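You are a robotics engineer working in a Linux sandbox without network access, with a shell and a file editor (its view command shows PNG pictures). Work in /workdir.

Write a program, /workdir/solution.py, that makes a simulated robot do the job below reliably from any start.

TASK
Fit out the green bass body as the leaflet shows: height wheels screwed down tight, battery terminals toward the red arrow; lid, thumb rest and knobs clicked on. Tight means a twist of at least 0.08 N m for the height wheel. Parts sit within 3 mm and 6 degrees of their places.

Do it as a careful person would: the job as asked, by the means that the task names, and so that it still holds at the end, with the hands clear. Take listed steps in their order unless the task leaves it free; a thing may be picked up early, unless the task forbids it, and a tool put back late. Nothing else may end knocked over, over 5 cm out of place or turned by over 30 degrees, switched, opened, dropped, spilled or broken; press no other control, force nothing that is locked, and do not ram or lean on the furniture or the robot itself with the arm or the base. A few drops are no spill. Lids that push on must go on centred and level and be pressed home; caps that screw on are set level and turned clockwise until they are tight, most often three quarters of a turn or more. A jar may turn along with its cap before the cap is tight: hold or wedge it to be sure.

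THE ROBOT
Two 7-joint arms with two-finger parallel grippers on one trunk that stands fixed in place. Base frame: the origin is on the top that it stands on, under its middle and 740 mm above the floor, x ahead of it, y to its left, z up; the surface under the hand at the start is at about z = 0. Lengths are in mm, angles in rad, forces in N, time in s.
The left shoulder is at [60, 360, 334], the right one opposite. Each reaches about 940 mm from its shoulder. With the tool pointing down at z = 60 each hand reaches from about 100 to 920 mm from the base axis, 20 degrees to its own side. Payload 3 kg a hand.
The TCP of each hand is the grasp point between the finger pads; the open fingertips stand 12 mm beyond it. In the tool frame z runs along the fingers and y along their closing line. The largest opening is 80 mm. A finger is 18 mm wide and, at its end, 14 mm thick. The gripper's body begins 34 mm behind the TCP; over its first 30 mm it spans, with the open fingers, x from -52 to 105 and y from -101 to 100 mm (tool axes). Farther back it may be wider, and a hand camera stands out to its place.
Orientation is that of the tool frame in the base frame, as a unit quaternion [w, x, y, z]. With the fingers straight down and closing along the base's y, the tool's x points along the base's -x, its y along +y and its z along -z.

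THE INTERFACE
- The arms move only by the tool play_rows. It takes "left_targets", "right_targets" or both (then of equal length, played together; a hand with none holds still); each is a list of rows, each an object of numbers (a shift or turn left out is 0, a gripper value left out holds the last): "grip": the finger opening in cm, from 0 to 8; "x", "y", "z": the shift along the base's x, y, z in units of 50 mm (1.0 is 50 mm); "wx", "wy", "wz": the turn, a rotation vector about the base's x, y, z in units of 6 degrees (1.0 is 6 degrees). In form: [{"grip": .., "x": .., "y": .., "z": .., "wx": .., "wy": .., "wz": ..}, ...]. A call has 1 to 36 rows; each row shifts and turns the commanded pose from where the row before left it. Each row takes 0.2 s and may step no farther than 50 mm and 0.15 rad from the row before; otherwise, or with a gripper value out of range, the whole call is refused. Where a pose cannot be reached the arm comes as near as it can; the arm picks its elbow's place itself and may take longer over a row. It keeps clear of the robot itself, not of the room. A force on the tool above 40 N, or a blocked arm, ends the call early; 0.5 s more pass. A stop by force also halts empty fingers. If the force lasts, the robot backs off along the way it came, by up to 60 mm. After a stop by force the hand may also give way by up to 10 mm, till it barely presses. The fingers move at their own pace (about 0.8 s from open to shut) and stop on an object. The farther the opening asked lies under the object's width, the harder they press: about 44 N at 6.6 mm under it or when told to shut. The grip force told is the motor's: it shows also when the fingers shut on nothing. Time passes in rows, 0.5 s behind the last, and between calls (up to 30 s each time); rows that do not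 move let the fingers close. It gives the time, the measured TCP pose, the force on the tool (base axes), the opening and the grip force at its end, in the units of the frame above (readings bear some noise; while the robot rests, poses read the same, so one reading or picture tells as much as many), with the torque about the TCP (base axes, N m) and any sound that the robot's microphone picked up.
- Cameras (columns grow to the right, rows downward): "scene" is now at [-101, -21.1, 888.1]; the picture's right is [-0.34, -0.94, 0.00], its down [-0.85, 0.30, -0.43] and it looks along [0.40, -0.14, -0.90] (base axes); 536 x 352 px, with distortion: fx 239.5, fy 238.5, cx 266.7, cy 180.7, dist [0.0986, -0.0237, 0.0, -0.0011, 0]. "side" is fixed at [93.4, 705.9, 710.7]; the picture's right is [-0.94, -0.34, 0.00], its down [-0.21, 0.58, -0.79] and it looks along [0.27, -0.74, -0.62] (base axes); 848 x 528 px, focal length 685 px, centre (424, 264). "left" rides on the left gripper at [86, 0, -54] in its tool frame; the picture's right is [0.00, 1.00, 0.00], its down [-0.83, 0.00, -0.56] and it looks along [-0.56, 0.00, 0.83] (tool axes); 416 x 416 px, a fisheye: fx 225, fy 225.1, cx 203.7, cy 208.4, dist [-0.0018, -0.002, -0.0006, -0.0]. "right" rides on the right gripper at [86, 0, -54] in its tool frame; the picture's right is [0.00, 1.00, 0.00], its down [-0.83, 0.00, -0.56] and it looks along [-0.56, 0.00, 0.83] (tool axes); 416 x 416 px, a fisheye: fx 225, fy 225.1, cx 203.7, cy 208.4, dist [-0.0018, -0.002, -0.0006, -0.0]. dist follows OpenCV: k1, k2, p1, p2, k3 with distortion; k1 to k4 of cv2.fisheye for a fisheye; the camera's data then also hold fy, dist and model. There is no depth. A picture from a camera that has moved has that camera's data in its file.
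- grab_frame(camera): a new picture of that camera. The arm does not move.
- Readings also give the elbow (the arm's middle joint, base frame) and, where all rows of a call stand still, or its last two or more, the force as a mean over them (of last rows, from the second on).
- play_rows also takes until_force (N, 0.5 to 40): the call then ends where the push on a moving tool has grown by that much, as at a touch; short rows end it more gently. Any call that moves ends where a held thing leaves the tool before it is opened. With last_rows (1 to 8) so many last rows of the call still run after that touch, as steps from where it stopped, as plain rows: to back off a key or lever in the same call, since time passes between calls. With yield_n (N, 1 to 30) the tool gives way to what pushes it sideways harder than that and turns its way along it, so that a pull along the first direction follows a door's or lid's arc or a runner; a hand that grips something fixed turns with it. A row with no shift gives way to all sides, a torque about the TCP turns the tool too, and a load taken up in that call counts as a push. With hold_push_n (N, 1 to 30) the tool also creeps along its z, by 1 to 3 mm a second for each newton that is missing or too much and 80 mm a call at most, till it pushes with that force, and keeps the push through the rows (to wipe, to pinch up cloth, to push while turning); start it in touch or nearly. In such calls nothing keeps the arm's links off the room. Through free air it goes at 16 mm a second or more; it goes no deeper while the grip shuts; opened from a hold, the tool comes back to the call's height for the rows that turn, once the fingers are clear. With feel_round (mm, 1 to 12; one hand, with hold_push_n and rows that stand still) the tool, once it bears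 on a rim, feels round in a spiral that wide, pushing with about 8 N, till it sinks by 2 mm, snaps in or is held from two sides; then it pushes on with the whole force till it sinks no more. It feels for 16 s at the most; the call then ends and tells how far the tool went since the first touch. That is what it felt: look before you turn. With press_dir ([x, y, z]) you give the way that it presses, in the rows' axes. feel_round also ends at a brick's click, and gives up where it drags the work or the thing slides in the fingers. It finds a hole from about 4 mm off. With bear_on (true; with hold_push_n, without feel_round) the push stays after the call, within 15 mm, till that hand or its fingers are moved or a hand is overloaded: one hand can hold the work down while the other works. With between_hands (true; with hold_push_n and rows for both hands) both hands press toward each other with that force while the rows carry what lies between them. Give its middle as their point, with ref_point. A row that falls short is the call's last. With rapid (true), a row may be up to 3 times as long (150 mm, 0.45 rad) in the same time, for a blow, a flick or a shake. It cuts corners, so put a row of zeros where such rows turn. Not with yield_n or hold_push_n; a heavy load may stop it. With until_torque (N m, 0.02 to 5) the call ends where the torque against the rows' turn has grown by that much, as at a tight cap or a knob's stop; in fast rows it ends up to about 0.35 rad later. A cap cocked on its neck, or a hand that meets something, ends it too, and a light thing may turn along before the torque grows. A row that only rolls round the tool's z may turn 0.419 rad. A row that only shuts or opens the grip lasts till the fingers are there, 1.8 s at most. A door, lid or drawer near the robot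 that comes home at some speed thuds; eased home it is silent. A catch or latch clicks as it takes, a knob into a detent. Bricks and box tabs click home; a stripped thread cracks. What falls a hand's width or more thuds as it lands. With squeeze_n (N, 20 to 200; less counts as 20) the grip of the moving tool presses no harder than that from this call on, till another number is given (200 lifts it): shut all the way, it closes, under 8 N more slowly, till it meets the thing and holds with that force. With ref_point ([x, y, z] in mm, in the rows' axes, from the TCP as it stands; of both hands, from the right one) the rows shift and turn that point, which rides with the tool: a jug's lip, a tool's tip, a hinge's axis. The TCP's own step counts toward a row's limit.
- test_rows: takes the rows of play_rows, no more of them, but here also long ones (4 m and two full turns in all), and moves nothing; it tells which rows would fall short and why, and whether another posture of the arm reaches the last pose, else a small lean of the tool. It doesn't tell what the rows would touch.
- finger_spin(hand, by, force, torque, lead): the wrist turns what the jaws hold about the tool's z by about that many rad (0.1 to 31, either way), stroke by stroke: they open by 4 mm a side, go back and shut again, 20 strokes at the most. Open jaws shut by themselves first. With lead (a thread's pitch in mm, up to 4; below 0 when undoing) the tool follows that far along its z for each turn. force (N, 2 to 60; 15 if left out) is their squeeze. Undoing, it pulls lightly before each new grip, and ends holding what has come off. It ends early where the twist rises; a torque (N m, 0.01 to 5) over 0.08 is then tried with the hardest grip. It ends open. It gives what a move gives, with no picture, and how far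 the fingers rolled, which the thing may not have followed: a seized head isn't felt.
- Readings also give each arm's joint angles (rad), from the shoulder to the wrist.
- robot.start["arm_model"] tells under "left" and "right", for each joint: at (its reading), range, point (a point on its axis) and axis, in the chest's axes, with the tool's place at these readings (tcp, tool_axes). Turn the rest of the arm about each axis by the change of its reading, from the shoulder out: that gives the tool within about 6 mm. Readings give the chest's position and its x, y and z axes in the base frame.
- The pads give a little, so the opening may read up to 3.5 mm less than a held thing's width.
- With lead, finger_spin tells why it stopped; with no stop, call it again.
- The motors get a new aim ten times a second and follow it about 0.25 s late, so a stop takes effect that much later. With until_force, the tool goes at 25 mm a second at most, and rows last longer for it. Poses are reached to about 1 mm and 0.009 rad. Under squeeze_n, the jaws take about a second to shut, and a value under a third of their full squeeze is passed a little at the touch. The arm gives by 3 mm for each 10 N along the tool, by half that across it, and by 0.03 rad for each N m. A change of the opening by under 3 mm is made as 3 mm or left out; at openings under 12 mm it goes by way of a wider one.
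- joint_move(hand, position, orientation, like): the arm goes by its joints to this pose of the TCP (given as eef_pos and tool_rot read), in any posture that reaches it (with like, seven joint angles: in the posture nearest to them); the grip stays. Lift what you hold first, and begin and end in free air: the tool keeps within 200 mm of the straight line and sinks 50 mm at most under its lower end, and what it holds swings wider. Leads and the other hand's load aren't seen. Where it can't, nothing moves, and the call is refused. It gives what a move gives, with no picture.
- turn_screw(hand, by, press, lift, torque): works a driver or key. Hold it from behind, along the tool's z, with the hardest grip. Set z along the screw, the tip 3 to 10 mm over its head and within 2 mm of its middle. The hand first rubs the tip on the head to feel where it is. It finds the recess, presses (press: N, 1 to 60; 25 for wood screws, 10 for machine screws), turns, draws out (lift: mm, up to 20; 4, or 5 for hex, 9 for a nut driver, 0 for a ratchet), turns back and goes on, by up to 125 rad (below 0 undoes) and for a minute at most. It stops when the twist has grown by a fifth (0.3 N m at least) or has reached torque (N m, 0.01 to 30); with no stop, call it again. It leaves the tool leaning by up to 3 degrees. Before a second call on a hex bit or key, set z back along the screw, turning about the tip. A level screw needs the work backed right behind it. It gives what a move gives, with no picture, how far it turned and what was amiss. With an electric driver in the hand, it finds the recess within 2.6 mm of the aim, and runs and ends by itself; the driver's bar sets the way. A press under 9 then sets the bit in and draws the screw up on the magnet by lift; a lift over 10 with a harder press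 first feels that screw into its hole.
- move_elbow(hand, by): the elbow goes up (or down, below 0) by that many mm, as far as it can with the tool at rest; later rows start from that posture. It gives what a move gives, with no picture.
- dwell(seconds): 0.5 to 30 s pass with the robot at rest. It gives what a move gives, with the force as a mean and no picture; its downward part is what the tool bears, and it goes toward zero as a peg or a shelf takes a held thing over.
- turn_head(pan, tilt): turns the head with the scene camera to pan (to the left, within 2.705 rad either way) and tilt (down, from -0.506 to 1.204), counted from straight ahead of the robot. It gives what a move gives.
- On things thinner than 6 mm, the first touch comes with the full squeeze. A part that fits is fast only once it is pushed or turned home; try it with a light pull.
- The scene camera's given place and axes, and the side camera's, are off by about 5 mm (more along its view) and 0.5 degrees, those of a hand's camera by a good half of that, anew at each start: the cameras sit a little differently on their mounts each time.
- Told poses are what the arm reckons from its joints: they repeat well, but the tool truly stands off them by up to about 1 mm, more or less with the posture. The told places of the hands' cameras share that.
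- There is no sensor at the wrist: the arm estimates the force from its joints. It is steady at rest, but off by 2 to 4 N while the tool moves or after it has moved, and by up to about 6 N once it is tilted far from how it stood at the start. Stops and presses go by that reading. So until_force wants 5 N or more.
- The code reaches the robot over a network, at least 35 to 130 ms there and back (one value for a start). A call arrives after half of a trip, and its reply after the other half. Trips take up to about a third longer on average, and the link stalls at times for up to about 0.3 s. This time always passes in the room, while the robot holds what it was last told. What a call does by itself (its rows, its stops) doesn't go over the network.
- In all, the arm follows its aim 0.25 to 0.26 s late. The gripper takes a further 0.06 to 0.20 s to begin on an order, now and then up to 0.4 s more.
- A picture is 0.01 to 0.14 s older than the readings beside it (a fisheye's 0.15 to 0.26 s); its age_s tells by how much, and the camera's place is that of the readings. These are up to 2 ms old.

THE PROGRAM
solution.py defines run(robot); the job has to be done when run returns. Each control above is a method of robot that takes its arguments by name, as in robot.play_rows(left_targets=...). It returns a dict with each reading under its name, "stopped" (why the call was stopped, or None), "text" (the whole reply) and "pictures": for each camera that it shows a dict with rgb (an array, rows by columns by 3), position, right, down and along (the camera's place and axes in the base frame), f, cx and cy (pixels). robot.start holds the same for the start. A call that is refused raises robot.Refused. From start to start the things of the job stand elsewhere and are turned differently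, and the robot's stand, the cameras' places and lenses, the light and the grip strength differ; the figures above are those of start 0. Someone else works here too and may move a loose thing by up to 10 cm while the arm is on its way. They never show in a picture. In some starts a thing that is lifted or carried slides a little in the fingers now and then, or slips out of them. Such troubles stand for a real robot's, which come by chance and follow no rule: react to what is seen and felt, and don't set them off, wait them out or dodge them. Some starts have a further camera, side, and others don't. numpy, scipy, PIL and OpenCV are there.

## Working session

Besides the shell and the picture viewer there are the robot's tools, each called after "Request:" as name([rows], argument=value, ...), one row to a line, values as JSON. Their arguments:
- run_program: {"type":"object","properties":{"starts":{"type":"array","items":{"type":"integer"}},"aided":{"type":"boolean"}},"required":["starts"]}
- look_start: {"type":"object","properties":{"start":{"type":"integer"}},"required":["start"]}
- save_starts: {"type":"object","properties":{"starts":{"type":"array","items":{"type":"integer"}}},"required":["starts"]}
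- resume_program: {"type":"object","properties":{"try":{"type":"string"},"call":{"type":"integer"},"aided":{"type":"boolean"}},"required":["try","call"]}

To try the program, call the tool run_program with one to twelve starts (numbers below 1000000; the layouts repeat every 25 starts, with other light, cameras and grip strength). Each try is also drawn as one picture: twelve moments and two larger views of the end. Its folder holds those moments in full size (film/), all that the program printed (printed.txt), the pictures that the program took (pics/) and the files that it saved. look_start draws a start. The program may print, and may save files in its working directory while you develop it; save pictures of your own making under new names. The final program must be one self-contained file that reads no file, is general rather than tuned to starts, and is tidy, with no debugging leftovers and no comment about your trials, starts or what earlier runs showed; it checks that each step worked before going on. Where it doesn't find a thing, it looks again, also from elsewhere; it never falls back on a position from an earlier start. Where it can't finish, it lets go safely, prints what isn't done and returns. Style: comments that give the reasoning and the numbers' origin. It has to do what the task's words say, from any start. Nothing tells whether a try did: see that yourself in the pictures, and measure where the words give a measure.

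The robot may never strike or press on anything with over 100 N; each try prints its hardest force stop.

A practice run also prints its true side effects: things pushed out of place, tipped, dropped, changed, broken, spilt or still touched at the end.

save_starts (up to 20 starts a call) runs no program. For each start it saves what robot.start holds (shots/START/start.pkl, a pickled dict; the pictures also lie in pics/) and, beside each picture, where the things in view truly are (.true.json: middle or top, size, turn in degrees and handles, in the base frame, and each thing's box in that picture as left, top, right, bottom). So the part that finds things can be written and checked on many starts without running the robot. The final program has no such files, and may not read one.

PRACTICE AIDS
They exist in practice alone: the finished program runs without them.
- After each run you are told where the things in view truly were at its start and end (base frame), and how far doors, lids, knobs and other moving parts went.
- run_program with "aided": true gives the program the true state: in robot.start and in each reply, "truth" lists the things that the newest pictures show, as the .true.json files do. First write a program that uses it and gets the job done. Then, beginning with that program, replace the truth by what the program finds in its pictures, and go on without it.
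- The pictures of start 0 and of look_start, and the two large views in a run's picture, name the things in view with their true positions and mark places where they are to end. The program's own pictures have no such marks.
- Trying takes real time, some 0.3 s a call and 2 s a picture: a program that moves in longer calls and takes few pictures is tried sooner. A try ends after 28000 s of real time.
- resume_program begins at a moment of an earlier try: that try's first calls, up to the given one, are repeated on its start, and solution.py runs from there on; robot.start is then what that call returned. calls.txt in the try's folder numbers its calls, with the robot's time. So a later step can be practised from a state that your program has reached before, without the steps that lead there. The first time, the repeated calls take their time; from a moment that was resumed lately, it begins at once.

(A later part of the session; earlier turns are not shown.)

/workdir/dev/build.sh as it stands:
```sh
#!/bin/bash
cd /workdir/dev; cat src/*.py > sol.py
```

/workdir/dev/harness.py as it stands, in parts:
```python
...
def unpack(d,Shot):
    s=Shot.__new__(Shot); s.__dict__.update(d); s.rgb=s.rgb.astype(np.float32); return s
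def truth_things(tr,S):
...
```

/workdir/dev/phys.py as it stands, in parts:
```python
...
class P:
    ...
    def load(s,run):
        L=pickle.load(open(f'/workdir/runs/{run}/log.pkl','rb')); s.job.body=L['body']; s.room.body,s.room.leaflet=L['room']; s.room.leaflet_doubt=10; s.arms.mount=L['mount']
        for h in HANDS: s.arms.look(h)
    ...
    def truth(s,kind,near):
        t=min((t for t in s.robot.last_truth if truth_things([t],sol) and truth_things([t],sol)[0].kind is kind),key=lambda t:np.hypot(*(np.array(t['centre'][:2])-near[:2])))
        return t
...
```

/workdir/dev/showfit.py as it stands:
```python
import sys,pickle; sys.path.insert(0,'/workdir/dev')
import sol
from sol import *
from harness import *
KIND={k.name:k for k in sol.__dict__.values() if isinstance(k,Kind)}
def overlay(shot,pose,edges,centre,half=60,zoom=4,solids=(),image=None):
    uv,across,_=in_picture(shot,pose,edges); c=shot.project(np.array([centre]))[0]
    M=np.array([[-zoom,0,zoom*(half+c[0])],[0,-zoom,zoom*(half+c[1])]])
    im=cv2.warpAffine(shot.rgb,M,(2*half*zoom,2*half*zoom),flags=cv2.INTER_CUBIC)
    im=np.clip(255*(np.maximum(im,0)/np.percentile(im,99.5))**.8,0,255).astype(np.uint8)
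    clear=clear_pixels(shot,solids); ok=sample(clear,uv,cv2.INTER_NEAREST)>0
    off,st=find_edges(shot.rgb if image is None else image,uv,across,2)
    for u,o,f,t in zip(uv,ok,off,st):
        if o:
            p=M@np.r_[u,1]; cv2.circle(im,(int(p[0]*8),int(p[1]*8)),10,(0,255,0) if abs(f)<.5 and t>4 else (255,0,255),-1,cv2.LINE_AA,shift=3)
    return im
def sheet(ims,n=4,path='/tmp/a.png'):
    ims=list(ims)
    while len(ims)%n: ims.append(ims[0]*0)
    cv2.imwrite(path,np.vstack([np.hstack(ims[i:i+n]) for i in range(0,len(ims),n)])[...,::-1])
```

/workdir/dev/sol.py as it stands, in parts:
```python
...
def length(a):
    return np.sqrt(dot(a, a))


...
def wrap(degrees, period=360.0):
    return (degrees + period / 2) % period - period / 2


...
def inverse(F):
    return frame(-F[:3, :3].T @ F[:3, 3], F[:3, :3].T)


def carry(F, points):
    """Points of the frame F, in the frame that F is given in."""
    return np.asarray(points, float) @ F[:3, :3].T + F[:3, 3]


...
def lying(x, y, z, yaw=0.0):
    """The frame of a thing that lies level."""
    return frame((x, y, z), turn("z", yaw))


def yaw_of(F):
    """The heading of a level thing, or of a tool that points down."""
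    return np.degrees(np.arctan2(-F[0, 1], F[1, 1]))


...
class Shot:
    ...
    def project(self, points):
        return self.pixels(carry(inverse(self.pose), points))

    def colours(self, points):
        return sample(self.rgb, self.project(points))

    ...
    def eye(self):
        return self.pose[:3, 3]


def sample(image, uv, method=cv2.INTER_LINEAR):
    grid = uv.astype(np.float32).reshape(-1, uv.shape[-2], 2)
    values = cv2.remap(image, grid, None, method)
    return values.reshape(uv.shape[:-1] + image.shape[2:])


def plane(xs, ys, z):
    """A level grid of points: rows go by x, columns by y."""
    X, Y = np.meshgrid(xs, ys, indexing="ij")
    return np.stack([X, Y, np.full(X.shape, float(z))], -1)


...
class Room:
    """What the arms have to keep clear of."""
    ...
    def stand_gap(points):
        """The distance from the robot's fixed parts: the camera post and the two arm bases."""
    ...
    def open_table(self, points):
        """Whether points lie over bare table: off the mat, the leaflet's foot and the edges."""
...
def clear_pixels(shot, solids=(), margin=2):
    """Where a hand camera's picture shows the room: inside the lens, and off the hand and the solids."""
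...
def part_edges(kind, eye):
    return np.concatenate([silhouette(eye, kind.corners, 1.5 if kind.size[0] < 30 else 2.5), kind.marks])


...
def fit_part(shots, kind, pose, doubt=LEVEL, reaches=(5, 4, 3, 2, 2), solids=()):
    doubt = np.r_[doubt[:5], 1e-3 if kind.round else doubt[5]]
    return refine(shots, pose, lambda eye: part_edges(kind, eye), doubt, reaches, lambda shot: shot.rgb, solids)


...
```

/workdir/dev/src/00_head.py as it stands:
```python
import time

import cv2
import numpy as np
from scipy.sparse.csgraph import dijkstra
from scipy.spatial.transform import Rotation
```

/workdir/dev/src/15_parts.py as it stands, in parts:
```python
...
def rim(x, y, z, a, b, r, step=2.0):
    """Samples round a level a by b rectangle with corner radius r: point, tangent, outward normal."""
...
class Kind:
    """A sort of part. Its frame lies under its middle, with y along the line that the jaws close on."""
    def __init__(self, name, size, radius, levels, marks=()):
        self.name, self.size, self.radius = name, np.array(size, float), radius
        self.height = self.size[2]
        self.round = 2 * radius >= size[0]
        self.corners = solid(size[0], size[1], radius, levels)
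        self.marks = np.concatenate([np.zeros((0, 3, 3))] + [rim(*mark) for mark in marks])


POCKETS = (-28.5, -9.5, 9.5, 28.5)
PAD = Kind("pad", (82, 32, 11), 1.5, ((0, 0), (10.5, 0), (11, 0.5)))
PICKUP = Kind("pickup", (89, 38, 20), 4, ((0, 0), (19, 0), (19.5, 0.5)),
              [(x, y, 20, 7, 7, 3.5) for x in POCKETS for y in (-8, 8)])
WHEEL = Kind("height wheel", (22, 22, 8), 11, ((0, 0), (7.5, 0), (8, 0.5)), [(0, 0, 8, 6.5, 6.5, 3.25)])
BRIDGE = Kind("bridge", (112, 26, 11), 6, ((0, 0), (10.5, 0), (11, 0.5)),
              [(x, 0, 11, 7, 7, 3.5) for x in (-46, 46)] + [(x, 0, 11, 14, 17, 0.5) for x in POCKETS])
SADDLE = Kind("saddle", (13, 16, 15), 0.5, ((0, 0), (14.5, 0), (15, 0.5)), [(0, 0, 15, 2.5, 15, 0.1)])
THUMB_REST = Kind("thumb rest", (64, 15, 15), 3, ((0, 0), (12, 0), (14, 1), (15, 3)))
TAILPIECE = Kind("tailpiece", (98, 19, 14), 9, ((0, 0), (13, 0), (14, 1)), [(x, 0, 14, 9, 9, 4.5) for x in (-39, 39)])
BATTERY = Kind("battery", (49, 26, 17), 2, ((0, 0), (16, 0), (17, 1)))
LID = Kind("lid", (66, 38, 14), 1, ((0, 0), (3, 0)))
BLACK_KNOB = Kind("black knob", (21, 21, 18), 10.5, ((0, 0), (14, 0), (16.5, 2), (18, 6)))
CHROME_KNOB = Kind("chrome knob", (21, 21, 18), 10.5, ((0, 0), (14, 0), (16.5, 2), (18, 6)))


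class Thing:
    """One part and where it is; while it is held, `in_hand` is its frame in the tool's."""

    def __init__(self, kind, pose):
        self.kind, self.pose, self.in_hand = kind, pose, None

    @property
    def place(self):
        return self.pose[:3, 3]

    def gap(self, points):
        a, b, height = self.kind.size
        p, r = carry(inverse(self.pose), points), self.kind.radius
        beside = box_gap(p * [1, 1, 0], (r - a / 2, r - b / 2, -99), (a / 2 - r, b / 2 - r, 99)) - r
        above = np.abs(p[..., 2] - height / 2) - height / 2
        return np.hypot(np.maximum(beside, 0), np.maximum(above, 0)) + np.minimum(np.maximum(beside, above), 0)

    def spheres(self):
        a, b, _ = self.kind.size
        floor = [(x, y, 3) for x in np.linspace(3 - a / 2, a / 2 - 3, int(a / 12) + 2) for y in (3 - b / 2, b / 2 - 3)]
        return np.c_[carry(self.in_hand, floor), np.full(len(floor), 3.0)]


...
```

View /workdir/start0/pics/000_scene.png

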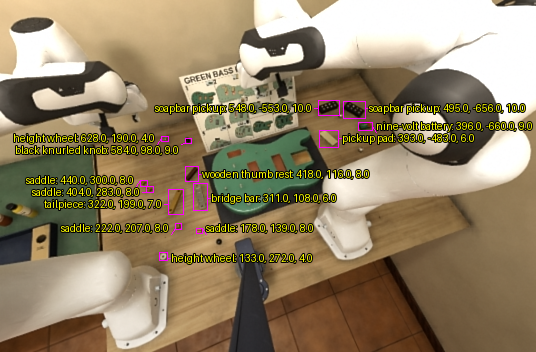

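View /workdir/start0/pics/000_side.png

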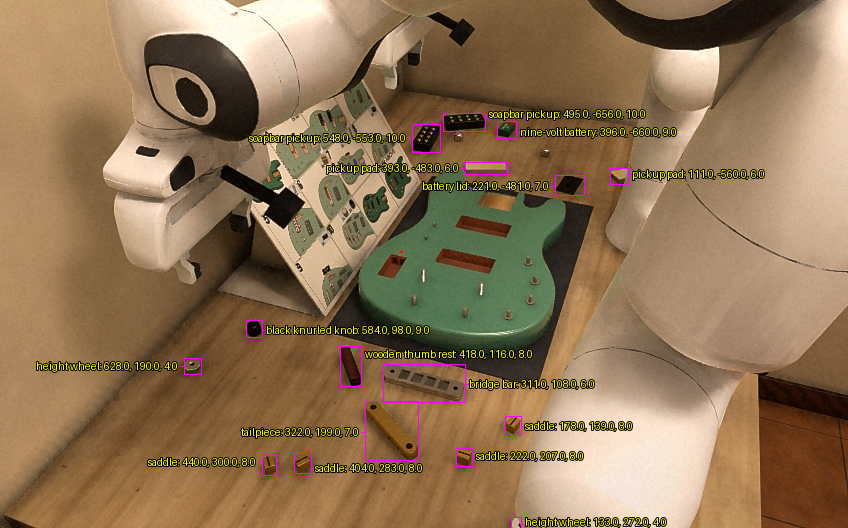

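```bash
cd /workdir/dev; cat > /tmp/v.py <<'E'
import sys,pickle; sys.path.insert(0,'/workdir/dev')
from showfit import *
L=pickle.load(open(f'/workdir/runs/009_start{sys.argv[1]}/log.pkl','rb'))
ims=[d['rgb'][::-1,::-1] for tag,d,k,p in L['log'] if tag=='survey']
print(len(ims),[t for t,*_ in L['log']].count('close'))
sheet(ims,4)
E
python3 /tmp/v.py 4; python3 - <<'E'
import pickle
t=pickle.load(open('/workdir/runs/009_start4/truth.pkl','rb'))
for x in t: print(x['name'],x['centre'],x['yaw'])
print(t[0])
E
```

```text
10 12
pickup pad [408.0, -430.0, 6.0] -111.0
soapbar pickup [407.0, -524.0, 10.0] 35.0
pickup pad [305.0, -467.0, 6.0] -117.0
soapbar pickup [128.0, -509.0, 10.0] 7.0
bridge bar [399.0, 158.0, 6.0] -94.0
saddle [283.0, 315.0, 8.0] 88.0
saddle [64.0, 117.0, 8.0] 22.0
saddle [246.0, 164.0, 8.0] -6.0
saddle [320.0, 357.0, 8.0] 168.0
tailpiece [541.0, 182.0, 7.0] 175.0
nine-volt battery [186.0, -618.0, 9.0] 122.0
height wheel [229.0, 217.0, 4.0] 49.0
height wheel [231.0, 280.0, 4.0] -116.0
battery lid [317.0, -563.0, 7.0] 111.0
wooden thumb rest [421.0, 258.0, 8.0] -173.0
black knurled knob [295.0, 212.0, 9.0] 87.0
{'name': 'pickup pad', 'centre': [408.0, -430.0, 6.0], 'size': [32.0, 82.0, 11.0], 'yaw': -111.0, 'tilt': 0, 'foot_top_z': [0.0, 11.0]}
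```

View /tmp/a.png

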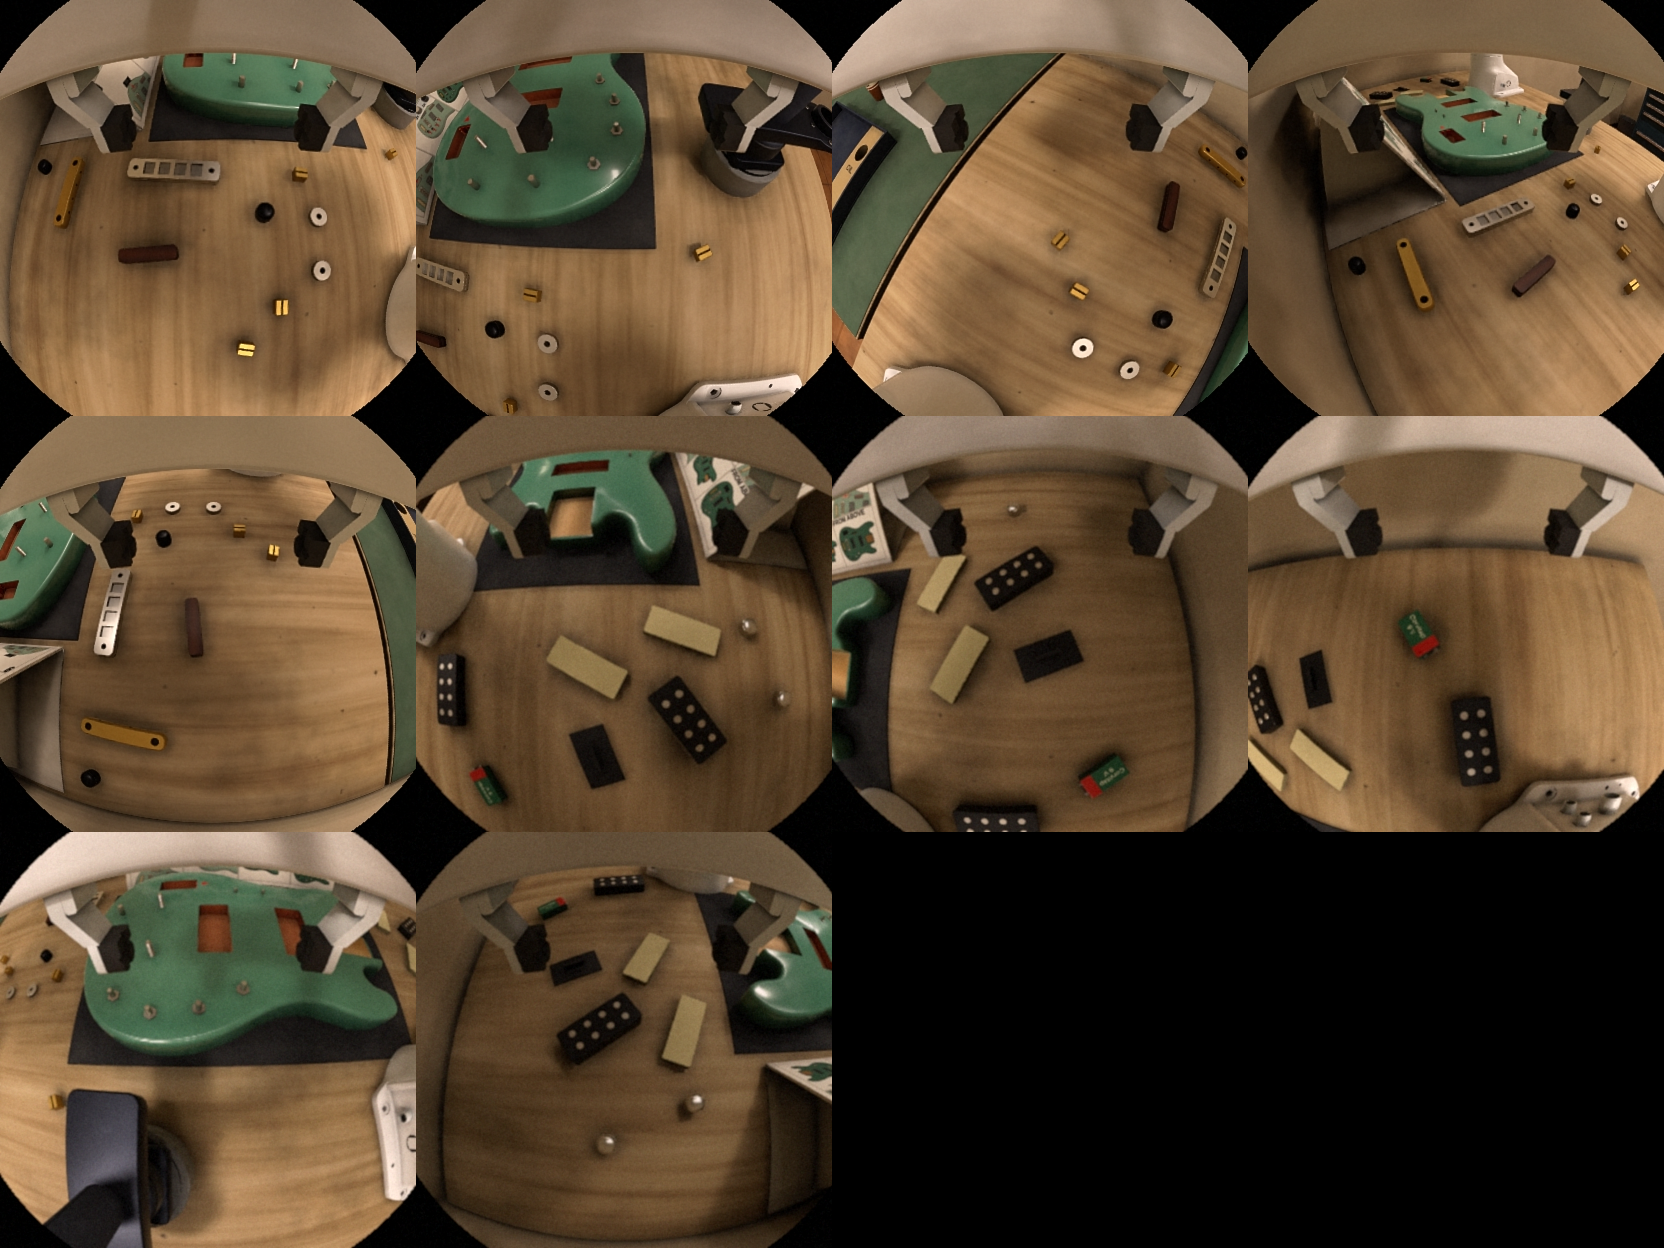

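```bash
cd /workdir/dev; python3 - <<'E'
import re
p='src/15_parts.py'; s=open(p).read()
a=s.index('PAD = Kind'); b=s.index('class Thing')
s=s[:a]+'''PAD = Kind("pad", (82, 32, 11), 1.5, ((0, 0), (10.5, 0), (11, 0.5)))
PICKUP = Kind("pickup", (88.2, 37.7, 20), 4.5, ((0, 0), (19, 0), (19.5, 0.5)),
              [(x, y, 20, 7.5, 7.5, 3.75) for x in POCKETS for y in (-8, 8)])
WHEEL = Kind("height wheel", (22.4, 22.4, 8), 11.2, ((0, 0), (7.5, 0), (8, 0.5)), [(0, 0, 8, 6.5, 6.5, 3.25)])
BRIDGE = Kind("bridge", (112, 26, 11), 6.5, ((0, 0), (10.5, 0), (11, 0.5)),
              [(x, 0, 11, 6.6, 6.6, 3.3) for x in (-46, 46)] + [(x, 0, 11, 13.8, 16.8, 0.5) for x in POCKETS])
SADDLE = Kind("saddle", (13, 15.7, 15), 0.5, ((0, 0), (14.5, 0), (15, 0.5)), [(0, 0, 15, 1.9, 15, 0.1)])
THUMB_REST = Kind("thumb rest", (64, 14.7, 15), 3.5, ((0, 0), (12, 0), (14, 1), (15, 3)))
TAILPIECE = Kind("tailpiece", (98, 19, 14), 9.49, ((0, 0), (12.8, 0), (14, 1.2)), [(x, 0, 14, 8.5, 8.5, 4.25) for x in (-39, 39)])
BATTERY = Kind("battery", (45, 25.3, 17), 2, ((0, 0), (16, 0), (17, 1)))
LID = Kind("lid", (66, 38, 14), 0.5, ((0, 0), (3, 0)))
BLACK_KNOB = Kind("black knob", (20, 20, 18), 10, ((0, 0), (14, 0), (16.5, 2), (18, 6)))
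CHROME_KNOB = Kind("chrome knob", (20, 20, 18), 10, ((0, 0), (14, 0), (16.5, 2), (18, 6)))


'''+s[b:]
open(p,'w').write(s)
E
./build.sh; cat > /tmp/v.py <<'E'
import sys,pickle; sys.path.insert(0,'/workdir/dev')
from showfit import *
ims=[]
for k in (0,26,2,4,5,6,7,11):
    L=pickle.load(open(f'/workdir/runs/009_start{k}/log.pkl','rb'))
    for tag,d,kn,p in L['log']:
        if tag=='close' and kn=='black knob':
            s=unpack(d,Shot); p2,q=fit_part([s],BLACK_KNOB,p); print(k,q,(inverse(p)@p2)[:3,3],carry(inverse(p),s.eye))
            ims.append(overlay(s,p2,part_edges(BLACK_KNOB,carry(inverse(p2),s.eye)),p2[:3,3]+[0,0,9],half=30,zoom=6))
for r in ('008_start1','009_start9'):
    L=pickle.load(open(f'/workdir/runs/{r}/log.pkl','rb'))
    for tag,d,kn,p in L['log']:
        if kn and 'knob' in kn and tag in('pre','after','over'):
            s=unpack(d,Shot); s.__dict__.setdefault('screens',[]); p2,q=fit_part([s],BLACK_KNOB,p); print(r,tag,kn,q,(inverse(p)@p2)[:3,3],carry(inverse(p),s.eye))
            ims.append(overlay(s,p2,part_edges(BLACK_KNOB,carry(inverse(p2),s.eye)),p2[:3,3]+[0,0,9],half=30,zoom=6))
sheet(ims[:16],4)
E
python3 /tmp/v.py
```

```text
26 0.6554406532463246 [ 0.27  0.46 -0.25] [ -0.95  32.68 139.87]
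2 0.613073996309369 [-0.01 -0.   -0.22] [-29.34  -1.44 136.03]
4 0.7785946123366531 [ 0.14  0.1  -0.08] [  1.82  28.76 140.2 ]
5 0.537284228425189 [ 0.31 -0.48 -0.13] [ 29.75  -0.58 133.42]
6 0.5729774476420273 [ 0.77 -0.4  -0.21] [ 33.5   -1.83 142.92]
7 0.7747434235002437 [-0.27  0.43 -0.15] [ 33.8   -0.11 141.59]
11 0.5411691045032851 [ 0.21  0.61 -0.06] [ 32.62  -0.16 138.42]
008_start1 over black knob 0.7608689137119994 [-0.05 -0.08 -0.18] [-35.48   0.95 136.42]
008_start1 pre black knob 0.7502924551244994 [ 0.59 -0.69 -0.12] [-86.14  -0.97  98.53]
008_start1 after black knob 0.7037898071783147 [-0.17  0.07 -0.11] [-30.86  -0.45 111.44]
009_start9 over black knob 0.597203046555162 [ 1.26 -0.99 -0.18] [-33.63  -0.59 134.2 ]
009_start9 pre black knob 0.6978197455224762 [ 1.91 -1.51 -0.02] [-84.22  -1.98  96.3 ]
```

View /tmp/a.png

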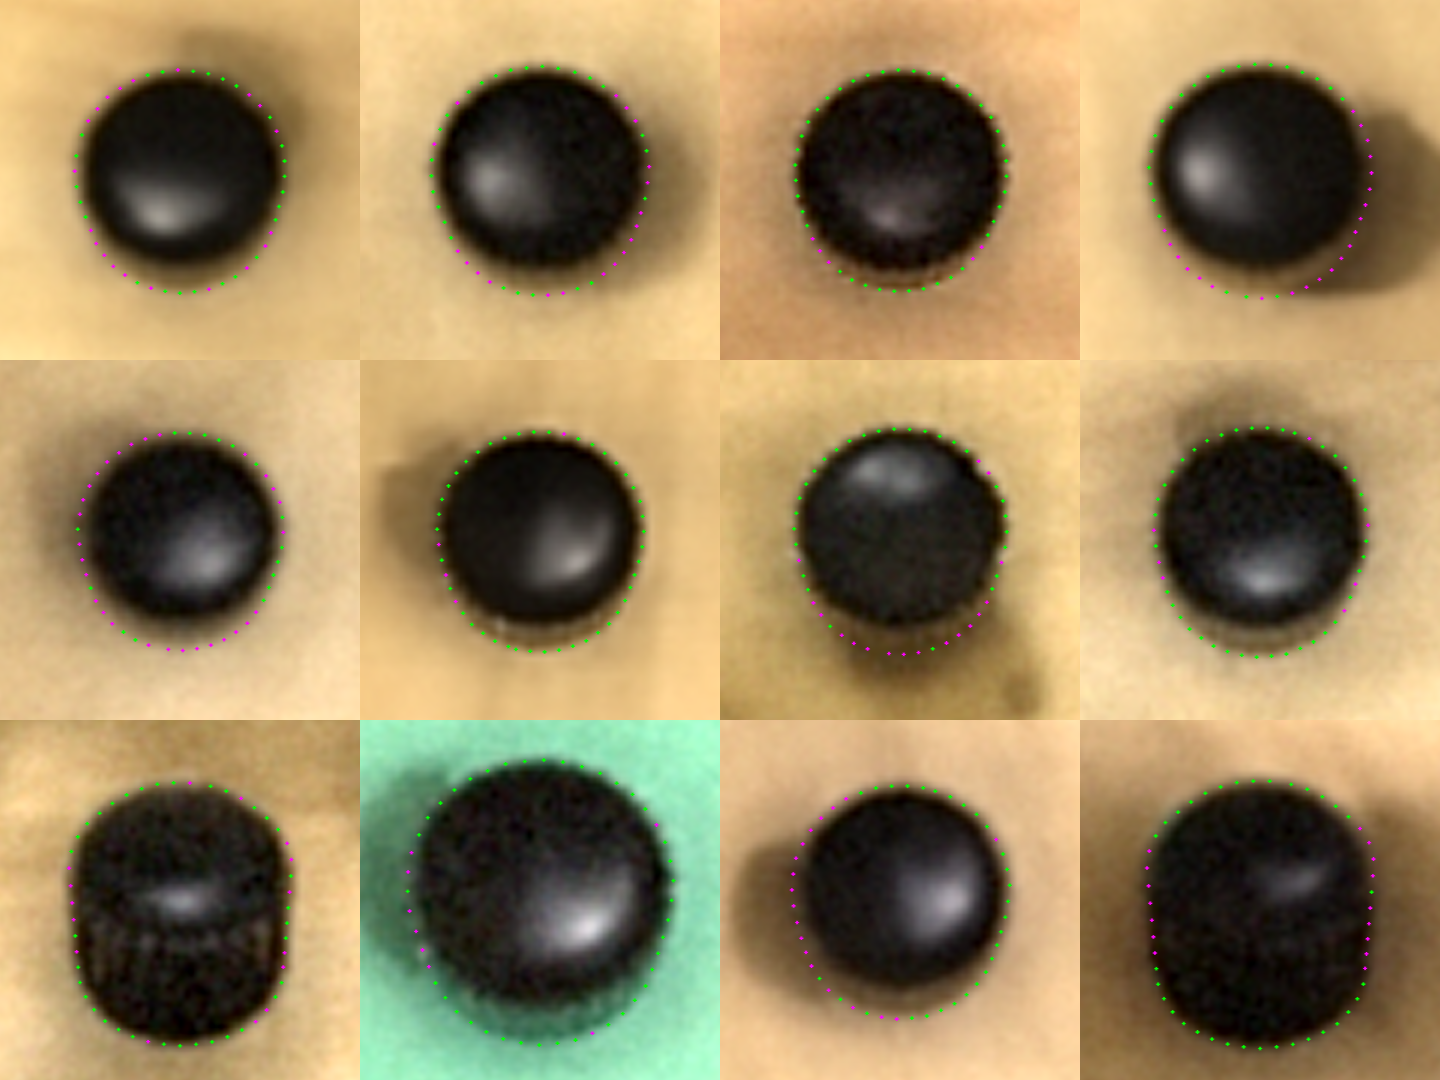

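```bash
cd /workdir/dev; python3 - <<'E'
p='src/15_parts.py'; s=open(p).read()
a=s.index('BLACK_KNOB = Kind'); b=s.index('class Thing')
s=s[:a]+'''KNOB = ((19.4, 19.4, 18), 9.7, ((0, 0), (15, 0), (17, 3), (18, 7)), [(0, 0, 15, 19.4, 19.4, 9.7)])
BLACK_KNOB = Kind("black knob", *KNOB)
CHROME_KNOB = Kind("chrome knob", *KNOB)


'''+s[b:]
open(p,'w').write(s)
E
./build.sh; cat > data.py <<'E'
import sys,pickle; sys.path.insert(0,'/workdir/dev')
from showfit import *
RUNS=(0,26,2,3,4,5,6,7,8,9,10,11)
def load(k,tags=('survey',)):
    L=pickle.load(open(f'/workdir/runs/009_start{k}/log.pkl','rb'))
    room=Room(); room.body,room.leaflet=L['room']; room.leaflet_doubt=10
    shots=[unpack(d,Shot) for tag,d,kn,p in L['log'] if tag in tags and not (k==3 and d['hand']=='left')]
    things=truth_things(pickle.load(open(f'/workdir/runs/009_start{k}/truth.pkl','rb')),sol)
    return room,shots,things
E
cat > /tmp/v.py <<'E'
import sys; sys.path.insert(0,'/workdir/dev')
from data import *
import collections
st=collections.defaultdict(list); W=[]
for k in RUNS:
    room,shots,things=load(k)
    for s in shots:
        clear=clear_pixels(s)
        for t in things:
            if length(s.eye-t.place)>330 or sample(clear,s.project(t.place[None]+[0,0,10]),cv2.INTER_NEAREST)[0]==0: continue
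            p,q=fit_part([s],t.kind,t.pose)
            if q<.4: continue
            a,b,h=t.kind.size; h=3 if t.kind is LID else h
            top=carry(p,plane(np.linspace(-.38,.38,15)*a,np.linspace(-.33,.33,7)*b,h))
            ring=carry(p,rim(0,0,0,a+24,b+24,12)[:,0])
            c=np.log(np.median(s.colours(top).reshape(-1,3),0)+8); w=np.log(np.median(s.colours(ring),0)+8)
            d=c-w; st[t.kind.name].append((d[1],d[0]-d[1],d[2]-d[1],q,length((inverse(t.pose)@p)[:2,3]))); W.append((w[1],w[0]-w[1],w[2]-w[1]))
print('wood',np.percentile(W,[1,10,50,90,99],axis=0).T)
for n,v in st.items():
    print(n,len(v)); print(np.percentile(v,[0,5,25,50,75,95,100],axis=0).T)
E
python3 /tmp/v.py
```

```text
wood [[ 3.89  4.18  4.58  4.91  5.1 ]
 [ 0.14  0.17  0.22  0.3   0.34]
 [-0.6  -0.49 -0.42 -0.34 -0.28]]
bridge 29
[[-0.19 -0.16  0.03  0.16  0.33  0.62  0.85]
 [-0.23 -0.18 -0.13 -0.1  -0.08 -0.07 -0.04]
 [ 0.1   0.1   0.14  0.18  0.25  0.29  0.36]
 [ 0.57  0.63  0.73  0.78  0.86  0.9   0.92]
 [ 0.14  0.27  0.53  0.8   1.22  1.73  1.95]]
saddle 107
[[-0.32 -0.19 -0.04  0.18  0.45  0.7   0.91]
 [-0.21 -0.18 -0.04  0.03  0.07  0.1   0.13]
 [-0.55 -0.48 -0.39 -0.3  -0.22  0.08  0.33]
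 [ 0.48  0.56  0.63  0.69  0.75  0.8   0.84]
 [ 0.07  0.21  0.51  0.79  1.12  1.77  3.18]]
tailpiece 26
[[-0.29 -0.15 -0.02  0.12  0.38  0.71  0.93]
 [-0.16 -0.05  0.04  0.07  0.09  0.11  0.12]
 [-0.6  -0.58 -0.54 -0.5  -0.38 -0.31  0.09]
 [ 0.44  0.5   0.63  0.66  0.71  0.74  0.8 ]
 [ 0.25  0.35  0.47  0.79  1.13  1.41  1.51]]
height wheel 48
[[-0.09 -0.03  0.17  0.3   0.56  0.73  0.97]
 [-0.23 -0.19 -0.15 -0.12 -0.1  -0.08 -0.07]
 [ 0.12  0.15  0.18  0.23  0.27  0.34  0.36]
 [ 0.46  0.56  0.62  0.7   0.76  0.81  0.82]
 [ 0.16  0.21  0.49  0.82  1.11  2.12  3.94]]
thumb rest 24
[[-1.23 -1.11 -1.01 -0.9  -0.72 -0.41 -0.27]
 [-0.    0.05  0.2   0.29  0.34  0.39  0.45]
 [-0.06 -0.03  0.01  0.07  0.12  0.2   0.26]
 [ 0.65  0.66  0.76  0.81  0.83  0.85  0.86]
 [ 0.21  0.28  0.68  1.09  1.67  2.27  2.47]]
black knob 30
[[-2.01 -1.93 -1.81 -1.64 -1.53 -1.17 -1.  ]
 [-0.12 -0.12 -0.09 -0.06 -0.01  0.    0.01]
 [ 0.07  0.08  0.16  0.2   0.27  0.34  0.35]
 [ 0.62  0.62  0.68  0.72  0.77  0.81  0.85]
 [ 0.19  0.29  0.56  0.92  1.13  1.68  2.11]]
pickup 56
[[-1.38 -1.3  -1.18 -0.98 -0.72 -0.23  0.05]
 [-0.17 -0.16 -0.13 -0.1  -0.08 -0.07 -0.06]
 [ 0.14  0.18  0.21  0.23  0.28  0.34  0.42]
 [ 0.74  0.81  0.83  0.89  0.91  0.93  0.94]
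 [ 0.56  0.74  1.31  1.58  2.01  2.47  2.99]]
pad 60
[[ 0.35  0.37  0.4   0.43  0.48  0.55  0.59]
 [-0.13 -0.13 -0.11 -0.11 -0.1  -0.09 -0.09]
 [-0.06 -0.03 -0.02  0.    0.02  0.04  0.05]
 [ 0.42  0.5   0.67  0.75  0.82  0.88  0.88]
 [ 0.25  0.61  1.19  1.7   2.31  3.25  5.81]]
battery 28
[[-0.35 -0.32 -0.21 -0.15 -0.1   0.16  0.28]
 [-0.58 -0.55 -0.39 -0.31 -0.26 -0.19 -0.08]
 [-0.18 -0.11 -0.07 -0.05 -0.01  0.16  0.23]
 [ 0.41  0.43  0.64  0.7   0.76  0.82  0.82]
 [ 0.07  0.52  1.21  1.83  2.47  3.65  4.7 ]]
lid 28
[[-1.56 -1.55 -1.47 -1.38 -1.11 -0.79 -0.67]
 [-0.17 -0.15 -0.15 -0.13 -0.12 -0.11 -0.11]
 [ 0.23  0.25  0.29  0.3   0.31  0.34  0.35]
 [ 0.73  0.76  0.82  0.86  0.88  0.9   0.9 ]
 [ 0.62  0.98  1.2   1.53  2.1   2.75  3.02]]
```

```bash
cd /workdir/dev; cat > src/35_find.py <<'E'


# ---------------------------------------------------------------- finding parts

def matches(shot, clear, near, edges, span, yaws, cell, count=1):
    """The best fits of level edges within `span` of the frame `near`, each with its score.

    The picture is drawn flat onto the edges' plane, and each edge in it becomes a complex number
    of twice its direction, so that dark on light counts the same as light on dark."""
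    points, normals = edges[:, 0] @ [1, 1j, 0], edges[:, 2] @ [1, 1j, 0]
    size = cv2.getOptimalDFTSize(int(2 * (span + np.abs(points).max()) / cell) + 6)
    at = (np.arange(size) - size // 2) * cell
    uv = shot.project(carry(near, plane(at, at, edges[0, 0, 2])))
    flat = sample(cv2.GaussianBlur(np.log(shot.rgb + 15), (0, 0), 0.7), uv)
    slope = (cv2.Sobel(flat, -1, 0, 1) + 1j * cv2.Sobel(flat, -1, 1, 0)) / 8
    lines = (slope ** 2).mean(-1)
    # Wood grain changes the brightness by some 2 % a millimetre, an edge of a part by 6 % or more.
    lines *= sample(clear, uv, cv2.INTER_NEAREST) / (np.abs(lines) + (0.03 * cell) ** 2)
    spectrum = fft.fft2(lines.astype(np.complex64))
    best, best_yaw = np.full((size, size), -1, np.float32), np.zeros((size, size))
    for yaw in yaws:
        swing = np.exp(1j * np.radians(yaw))
        pattern, p = np.zeros((size, size), np.complex64), points * swing / cell
        np.add.at(pattern, (np.round(p.real).astype(int), np.round(p.imag).astype(int)), (normals * swing) ** 2)
        score = fft.ifft2(spectrum * fft.fft2(pattern).conj()).real / len(points)
        best_yaw[score > best] = yaw
        best = np.maximum(best, score)
    best[np.hypot(*np.meshgrid(at, at)) > span] = -1
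    found = []
    for _ in range(count):
        _, score, _, (j, i) = cv2.minMaxLoc(best)
        found.append((score, near @ lying(at[i], at[j], 0, best_yaw[i, j])))
        cv2.circle(best, (j, i), int((0.5 * np.abs(points).max() + 6) / cell), -1, -1)
    return found


def part_matches(shot, clear, kind, near, span, swing, cell, count=1):
    # From one heading to the next, the part's ends move by a cell and a half.
    steps = 0 if kind.round else int(np.radians(swing) * kind.size[0] / (3 * cell)) + 1
    return matches(shot, clear, near, kind.top, span, np.linspace(-swing, swing, 2 * steps + 1), cell, count)
E
python3 - <<'E'
p='src/15_parts.py'; s=open(p).read()
s=s.replace('''        self.marks = np.concatenate([np.zeros((0, 3, 3))] + [rim(*mark) for mark in marks])
''','''        self.marks = np.concatenate([np.zeros((0, 3, 3))] + [rim(*mark) for mark in marks])
        shoulder = max(z for z, inset in levels if inset == 0)
        self.top = np.concatenate([rim(0, 0, shoulder, size[0], size[1], radius), self.marks])
''')
open(p,'w').write(s)
p='src/00_head.py'; s=open(p).read()
s=s.replace('import numpy as np\n','import numpy as np\nfrom scipy import fft\n')
open(p,'w').write(s)
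E
./build.sh; cat > /tmp/v.py <<'E'
import sys; sys.path.insert(0,'/workdir/dev')
from data import *
import collections
cv2.setNumThreads(1)
KINDS=[PAD,PICKUP,WHEEL,BRIDGE,SADDLE,THUMB_REST,TAILPIECE,BATTERY,LID,CHROME_KNOB]
out=[]
for k in map(int,sys.argv[2:]):
    room,shots,things=load(k)
    for n,s in enumerate(shots):
        t0=time.time(); clear=clear_pixels(s)
        ray=s.pose[:3,:3]@[0,-np.sin(.3),np.cos(.3)]; mid=s.eye-ray*s.eye[2]/ray[2]; near=lying(*((mid+s.eye)/2)[:2],0)
        # table only
        r,c=np.indices(clear.shape); 
        g=carry(near,plane(np.arange(-330,330,.7),np.arange(-330,330,.7),4))
        g=carry(near,plane(np.arange(-330,330,6.),np.arange(-330,330,6.),4)).reshape(-1,3); bad=g[~(room.open_table(g)&(room.stand_gap(g)>0))]
        for kind in KINDS:
            for sc,p in part_matches(s,clear,kind,near,260,90,1.5,8 if kind.size[0]<30 else 4):
                if sc<.2 or not room.open_table(p[:3,3]): continue
                p2,q=fit_part([s],kind,p,reaches=(4,3,2,2))
                a,b,h=kind.size; h=kind.top[0,0,2]
                top=carry(p2,plane(np.linspace(-.38,.38,15)*a,np.linspace(-.33,.33,7)*b,h)); ring=carry(p2,rim(0,0,0,a+24,b+24,12)[:,0])
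                cc=np.log(np.median(s.colours(top).reshape(-1,3),0)+8); w=np.log(np.median(s.colours(ring),0)+8); d=cc-w
                out.append((k,n,kind.name,sc,q,p2,(d[1],d[0]-d[1],d[2]-d[1]),length(s.eye-p2[:3,3])))
        print(k,n,round(time.time()-t0,1),end='; ',flush=True)
pickle.dump(out,open(sys.argv[1],'wb'))
E
export OMP_NUM_THREADS=1 OPENBLAS_NUM_THREADS=1; time (python3 /tmp/v.py /tmp/d1.pkl 0 26 2 | tail -c 200 & python3 /tmp/v.py /tmp/d2.pkl 4 5 6 | tail -c 200; wait)
```

```text
; 4 8 1.7; 4 9 1.6; 5 0 1.7; 5 1 1.3; 5 2 1.9; 5 3 1.8; 5 4 1.6; 5 5 1.7; 5 6 1.7; 5 7 1.8; 5 8 1.8; 5 9 1.5; 6 0 1.6; 6 1 1.3; 6 2 1.6; 6 3 1.7; 6 4 1.4; 6 5 1.7; 6 6 1.8; 6 7 1.9; 6 8 1.6; 6 9 1.8; 6 0 1.6; 26 1 1.7; 26 2 1.8; 26 3 2.0; 26 4 1.7; 26 5 1.9; 26 6 1.7; 26 7 1.8; 26 8 1.6; 26 9 1.6; 26 10 1.5; 2 0 1.5; 2 1 1.6; 2 2 1.9; 2 3 1.7; 2 4 1.5; 2 5 1.7; 2 6 1.7; 2 7 1.9; 2 8 1.7; 2 9 1.8; 
real	0m56.615s
user	1m46.708s
sys	0m1.192s
```

```bash
cd /workdir/dev; cat > /tmp/v2.py <<'E'
import sys; sys.path.insert(0,'/workdir/dev')
from data import *
import matplotlib
E
python3 -c "import matplotlib" 2>&1; cat > /tmp/v2.py <<'E'
import sys; sys.path.insert(0,'/workdir/dev')
from data import *
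import collections
D=pickle.load(open('/tmp/d1.pkl','rb'))+pickle.load(open('/tmp/d2.pkl','rb'))
T={k:load(k)[2] for k in set(d[0] for d in D)}
good=collections.defaultdict(list); sub=collections.defaultdict(list); free=collections.defaultdict(list)
for k,n,name,sc,q,p,col,dist in D:
    ts=[t for t in T[k] if t.kind.name.replace('black','chrome')==name and length(t.place[:2]-p[:2,3])<4 and (t.kind.round or abs(wrap(yaw_of(t.pose)-yaw_of(p),180))<6)]
    on=min(t.gap(p[:3,3]+[0,0,5]) for t in T[k])<10
    (good if ts else sub if on else free)[name].append((sc,q,dist))
for name in good:
    g=np.array(good[name]); print(name,len(g),'match',np.percentile(g[:,0],[0,10,50,90]),'share',np.percentile(g[:,1],[0,10,50,90]))
    for tag,dd in(('on part',sub),('free',free)):
        f=np.array(dd[name]+[(0,0,0)]); print('     ',tag,len(f),np.percentile(f[:,0],[50,90,100]),np.percentile(f[:,1],[50,90,100]))
for d in sorted(D,key=lambda d:(d[0],round(d[5][0,3]/30))):
    k,n,name,sc,q,p,col,dist=d
    if name=='chrome knob' and min(t.gap(p[:3,3]+[0,0,5]) for t in T[k])>10 and k in(0,4): print(k,n,p[:2,3].round(),round(sc,2),round(q,2),np.array(col),round(dist))
E
python3 /tmp/v2.py
```

```text
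Traceback (most recent call last):
  File "<string>", line 1, in <module>
    import matplotlib
ModuleNotFoundError: No module named 'matplotlib'
height wheel 34 match [0.42 0.67 0.89 0.95] share [0.36 0.57 0.67 0.76]
      on part 297 [0.43 0.59 0.86] [0.35 0.51 0.64]
      free 104 [0.41 0.67 0.92] [0.38 0.52 0.64]
bridge 20 match [0.25 0.36 0.68 0.82] share [0.62 0.67 0.77 0.86]
      on part 84 [0.32 0.39 0.45] [0.33 0.46 0.69]
      free 43 [0.29 0.35 0.38] [0.28 0.41 0.45]
saddle 53 match [0.4  0.44 0.56 0.71] share [0.32 0.61 0.71 0.78]
      on part 257 [0.41 0.53 0.61] [0.4  0.53 0.67]
      free 90 [0.39 0.44 0.54] [0.36 0.44 0.56]
thumb rest 15 match [0.68 0.72 0.8  0.85] share [0.65 0.77 0.82 0.85]
      on part 96 [0.63 0.75 0.86] [0.46 0.62 0.76]
      free 37 [0.58 0.64 0.7 ] [0.4  0.51 0.55]
tailpiece 17 match [0.67 0.73 0.8  0.87] share [0.44 0.53 0.65 0.74]
      on part 65 [0.44 0.51 0.6 ] [0.33 0.51 0.57]
      free 53 [0.42 0.55 0.6 ] [0.32 0.43 0.68]
chrome knob 16 match [0.56 0.61 0.78 0.9 ] share [0.5  0.59 0.71 0.78]
      on part 312 [0.55 0.73 0.96] [0.43 0.54 0.68]
      free 103 [0.53 0.77 0.97] [0.45 0.66 0.77]
pad 34 match [0.56 0.82 0.89 0.92] share [0.44 0.62 0.78 0.86]
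      on part 75 [0.55 0.6  0.7 ] [0.46 0.63 0.83]
      free 37 [0.5  0.62 0.64] [0.46 0.56 0.65]
pickup 33 match [0.6  0.7  0.86 0.91] share [0.78 0.83 0.89 0.92]
      on part 99 [0.36 0.43 0.47] [0.34 0.51 0.64]
      free 21 [0.25 0.32 0.33] [0.22 0.3  0.37]
battery 15 match [0.58 0.68 0.78 0.84] share [0.47 0.55 0.7  0.82]
      on part 149 [0.55 0.67 0.79] [0.41 0.62 0.77]
      free 28 [0.53 0.59 0.61] [0.34 0.47 0.54]
lid 17 match [0.68 0.78 0.91 0.94] share [0.65 0.74 0.84 0.89]
      on part 107 [0.61 0.7  0.76] [0.47 0.65 0.76]
      free 41 [0.43 0.51 0.6 ] [0.44 0.56 0.64]
0 9 [34. 38.] 0.44 0.25 [-1.   -0.    0.24] 317
0 8 [  63. -448.] 0.51 0.28 [ 0.48 -0.11  0.21] 275
0 8 [  48. -438.] 0.4 0.37 [-0.08 -0.05  0.03] 283
0 0 [117.  81.] 0.9 0.76 [-1.76 -0.08  0.17] 269
0 1 [117.  81.] 0.79 0.77 [-1.87 -0.04  0.15] 289
0 9 [115.  80.] 0.71 0.76 [-1.81  0.02  0.08] 329
0 9 [116.  68.] 0.59 0.49 [-2.36 -0.03  0.16] 320
0 5 [ 291. -584.] 0.8 0.41 [ 0.3  -0.09  0.09] 251
0 6 [ 307. -584.] 0.6 0.47 [-0.55  0.03 -0.13] 355
0 7 [ 291. -586.] 0.77 0.46 [ 0.18 -0.08  0.13] 253
0 8 [ 290. -584.] 0.52 0.55 [ 0.26 -0.08  0.12] 291
0 10 [ 308. -585.] 0.47 0.4 [-0.25  0.02 -0.13] 356
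0 8 [ 339. -495.] 0.36 0.38 [-0.41 -0.02 -0.07] 325
0 5 [ 482. -586.] 0.69 0.62 [ 0.26 -0.08  0.1 ] 277
0 6 [ 485. -589.] 0.53 0.47 [ 0.2  -0.05  0.07] 257
0 7 [ 482. -588.] 0.59 0.57 [ 0.18 -0.07  0.08] 284
0 10 [ 486. -587.] 0.46 0.37 [ 0.16 -0.06  0.06] 258
4 8 [-50. -14.] 0.48 0.53 [-0.76 -0.05  0.14] 265
4 8 [-73. -10.] 0.47 0.32 [ 0.93 -0.03 -0.21] 277
4 8 [  36. -310.] 0.5 0.41 [-0.49  0.02 -0.03] 338
4 8 [ 18. -14.] 0.48 0.28 [-1.   -0.11  0.34] 245
4 1 [ 63. 273.] 0.55 0.57 [ 0.58 -0.08  0.17] 283
4 7 [  67. -448.] 0.52 0.34 [ 0.51 -0.11  0.28] 267
4 5 [ 487. -426.] 0.55 0.44 [ 0.11 -0.06  0.09] 283
4 9 [ 490. -425.] 0.65 0.38 [ 0.07 -0.06  0.1 ] 245
4 9 [ 499. -439.] 0.54 0.43 [-0.72  0.07 -0.06] 242
4 5 [ 527. -513.] 0.52 0.48 [ 0.31 -0.09  0.15] 296
4 9 [ 528. -514.] 0.77 0.45 [ 0.27 -0.08  0.09] 238
4 3 [603. 140.] 0.73 0.74 [-1.5  -0.14  0.32] 302
4 4 [603. 140.] 0.81 0.74 [-1.67 -0.11  0.26] 298
4 4 [597. 148.] 0.66 0.39 [-1.77 -0.07  0.28] 292
```

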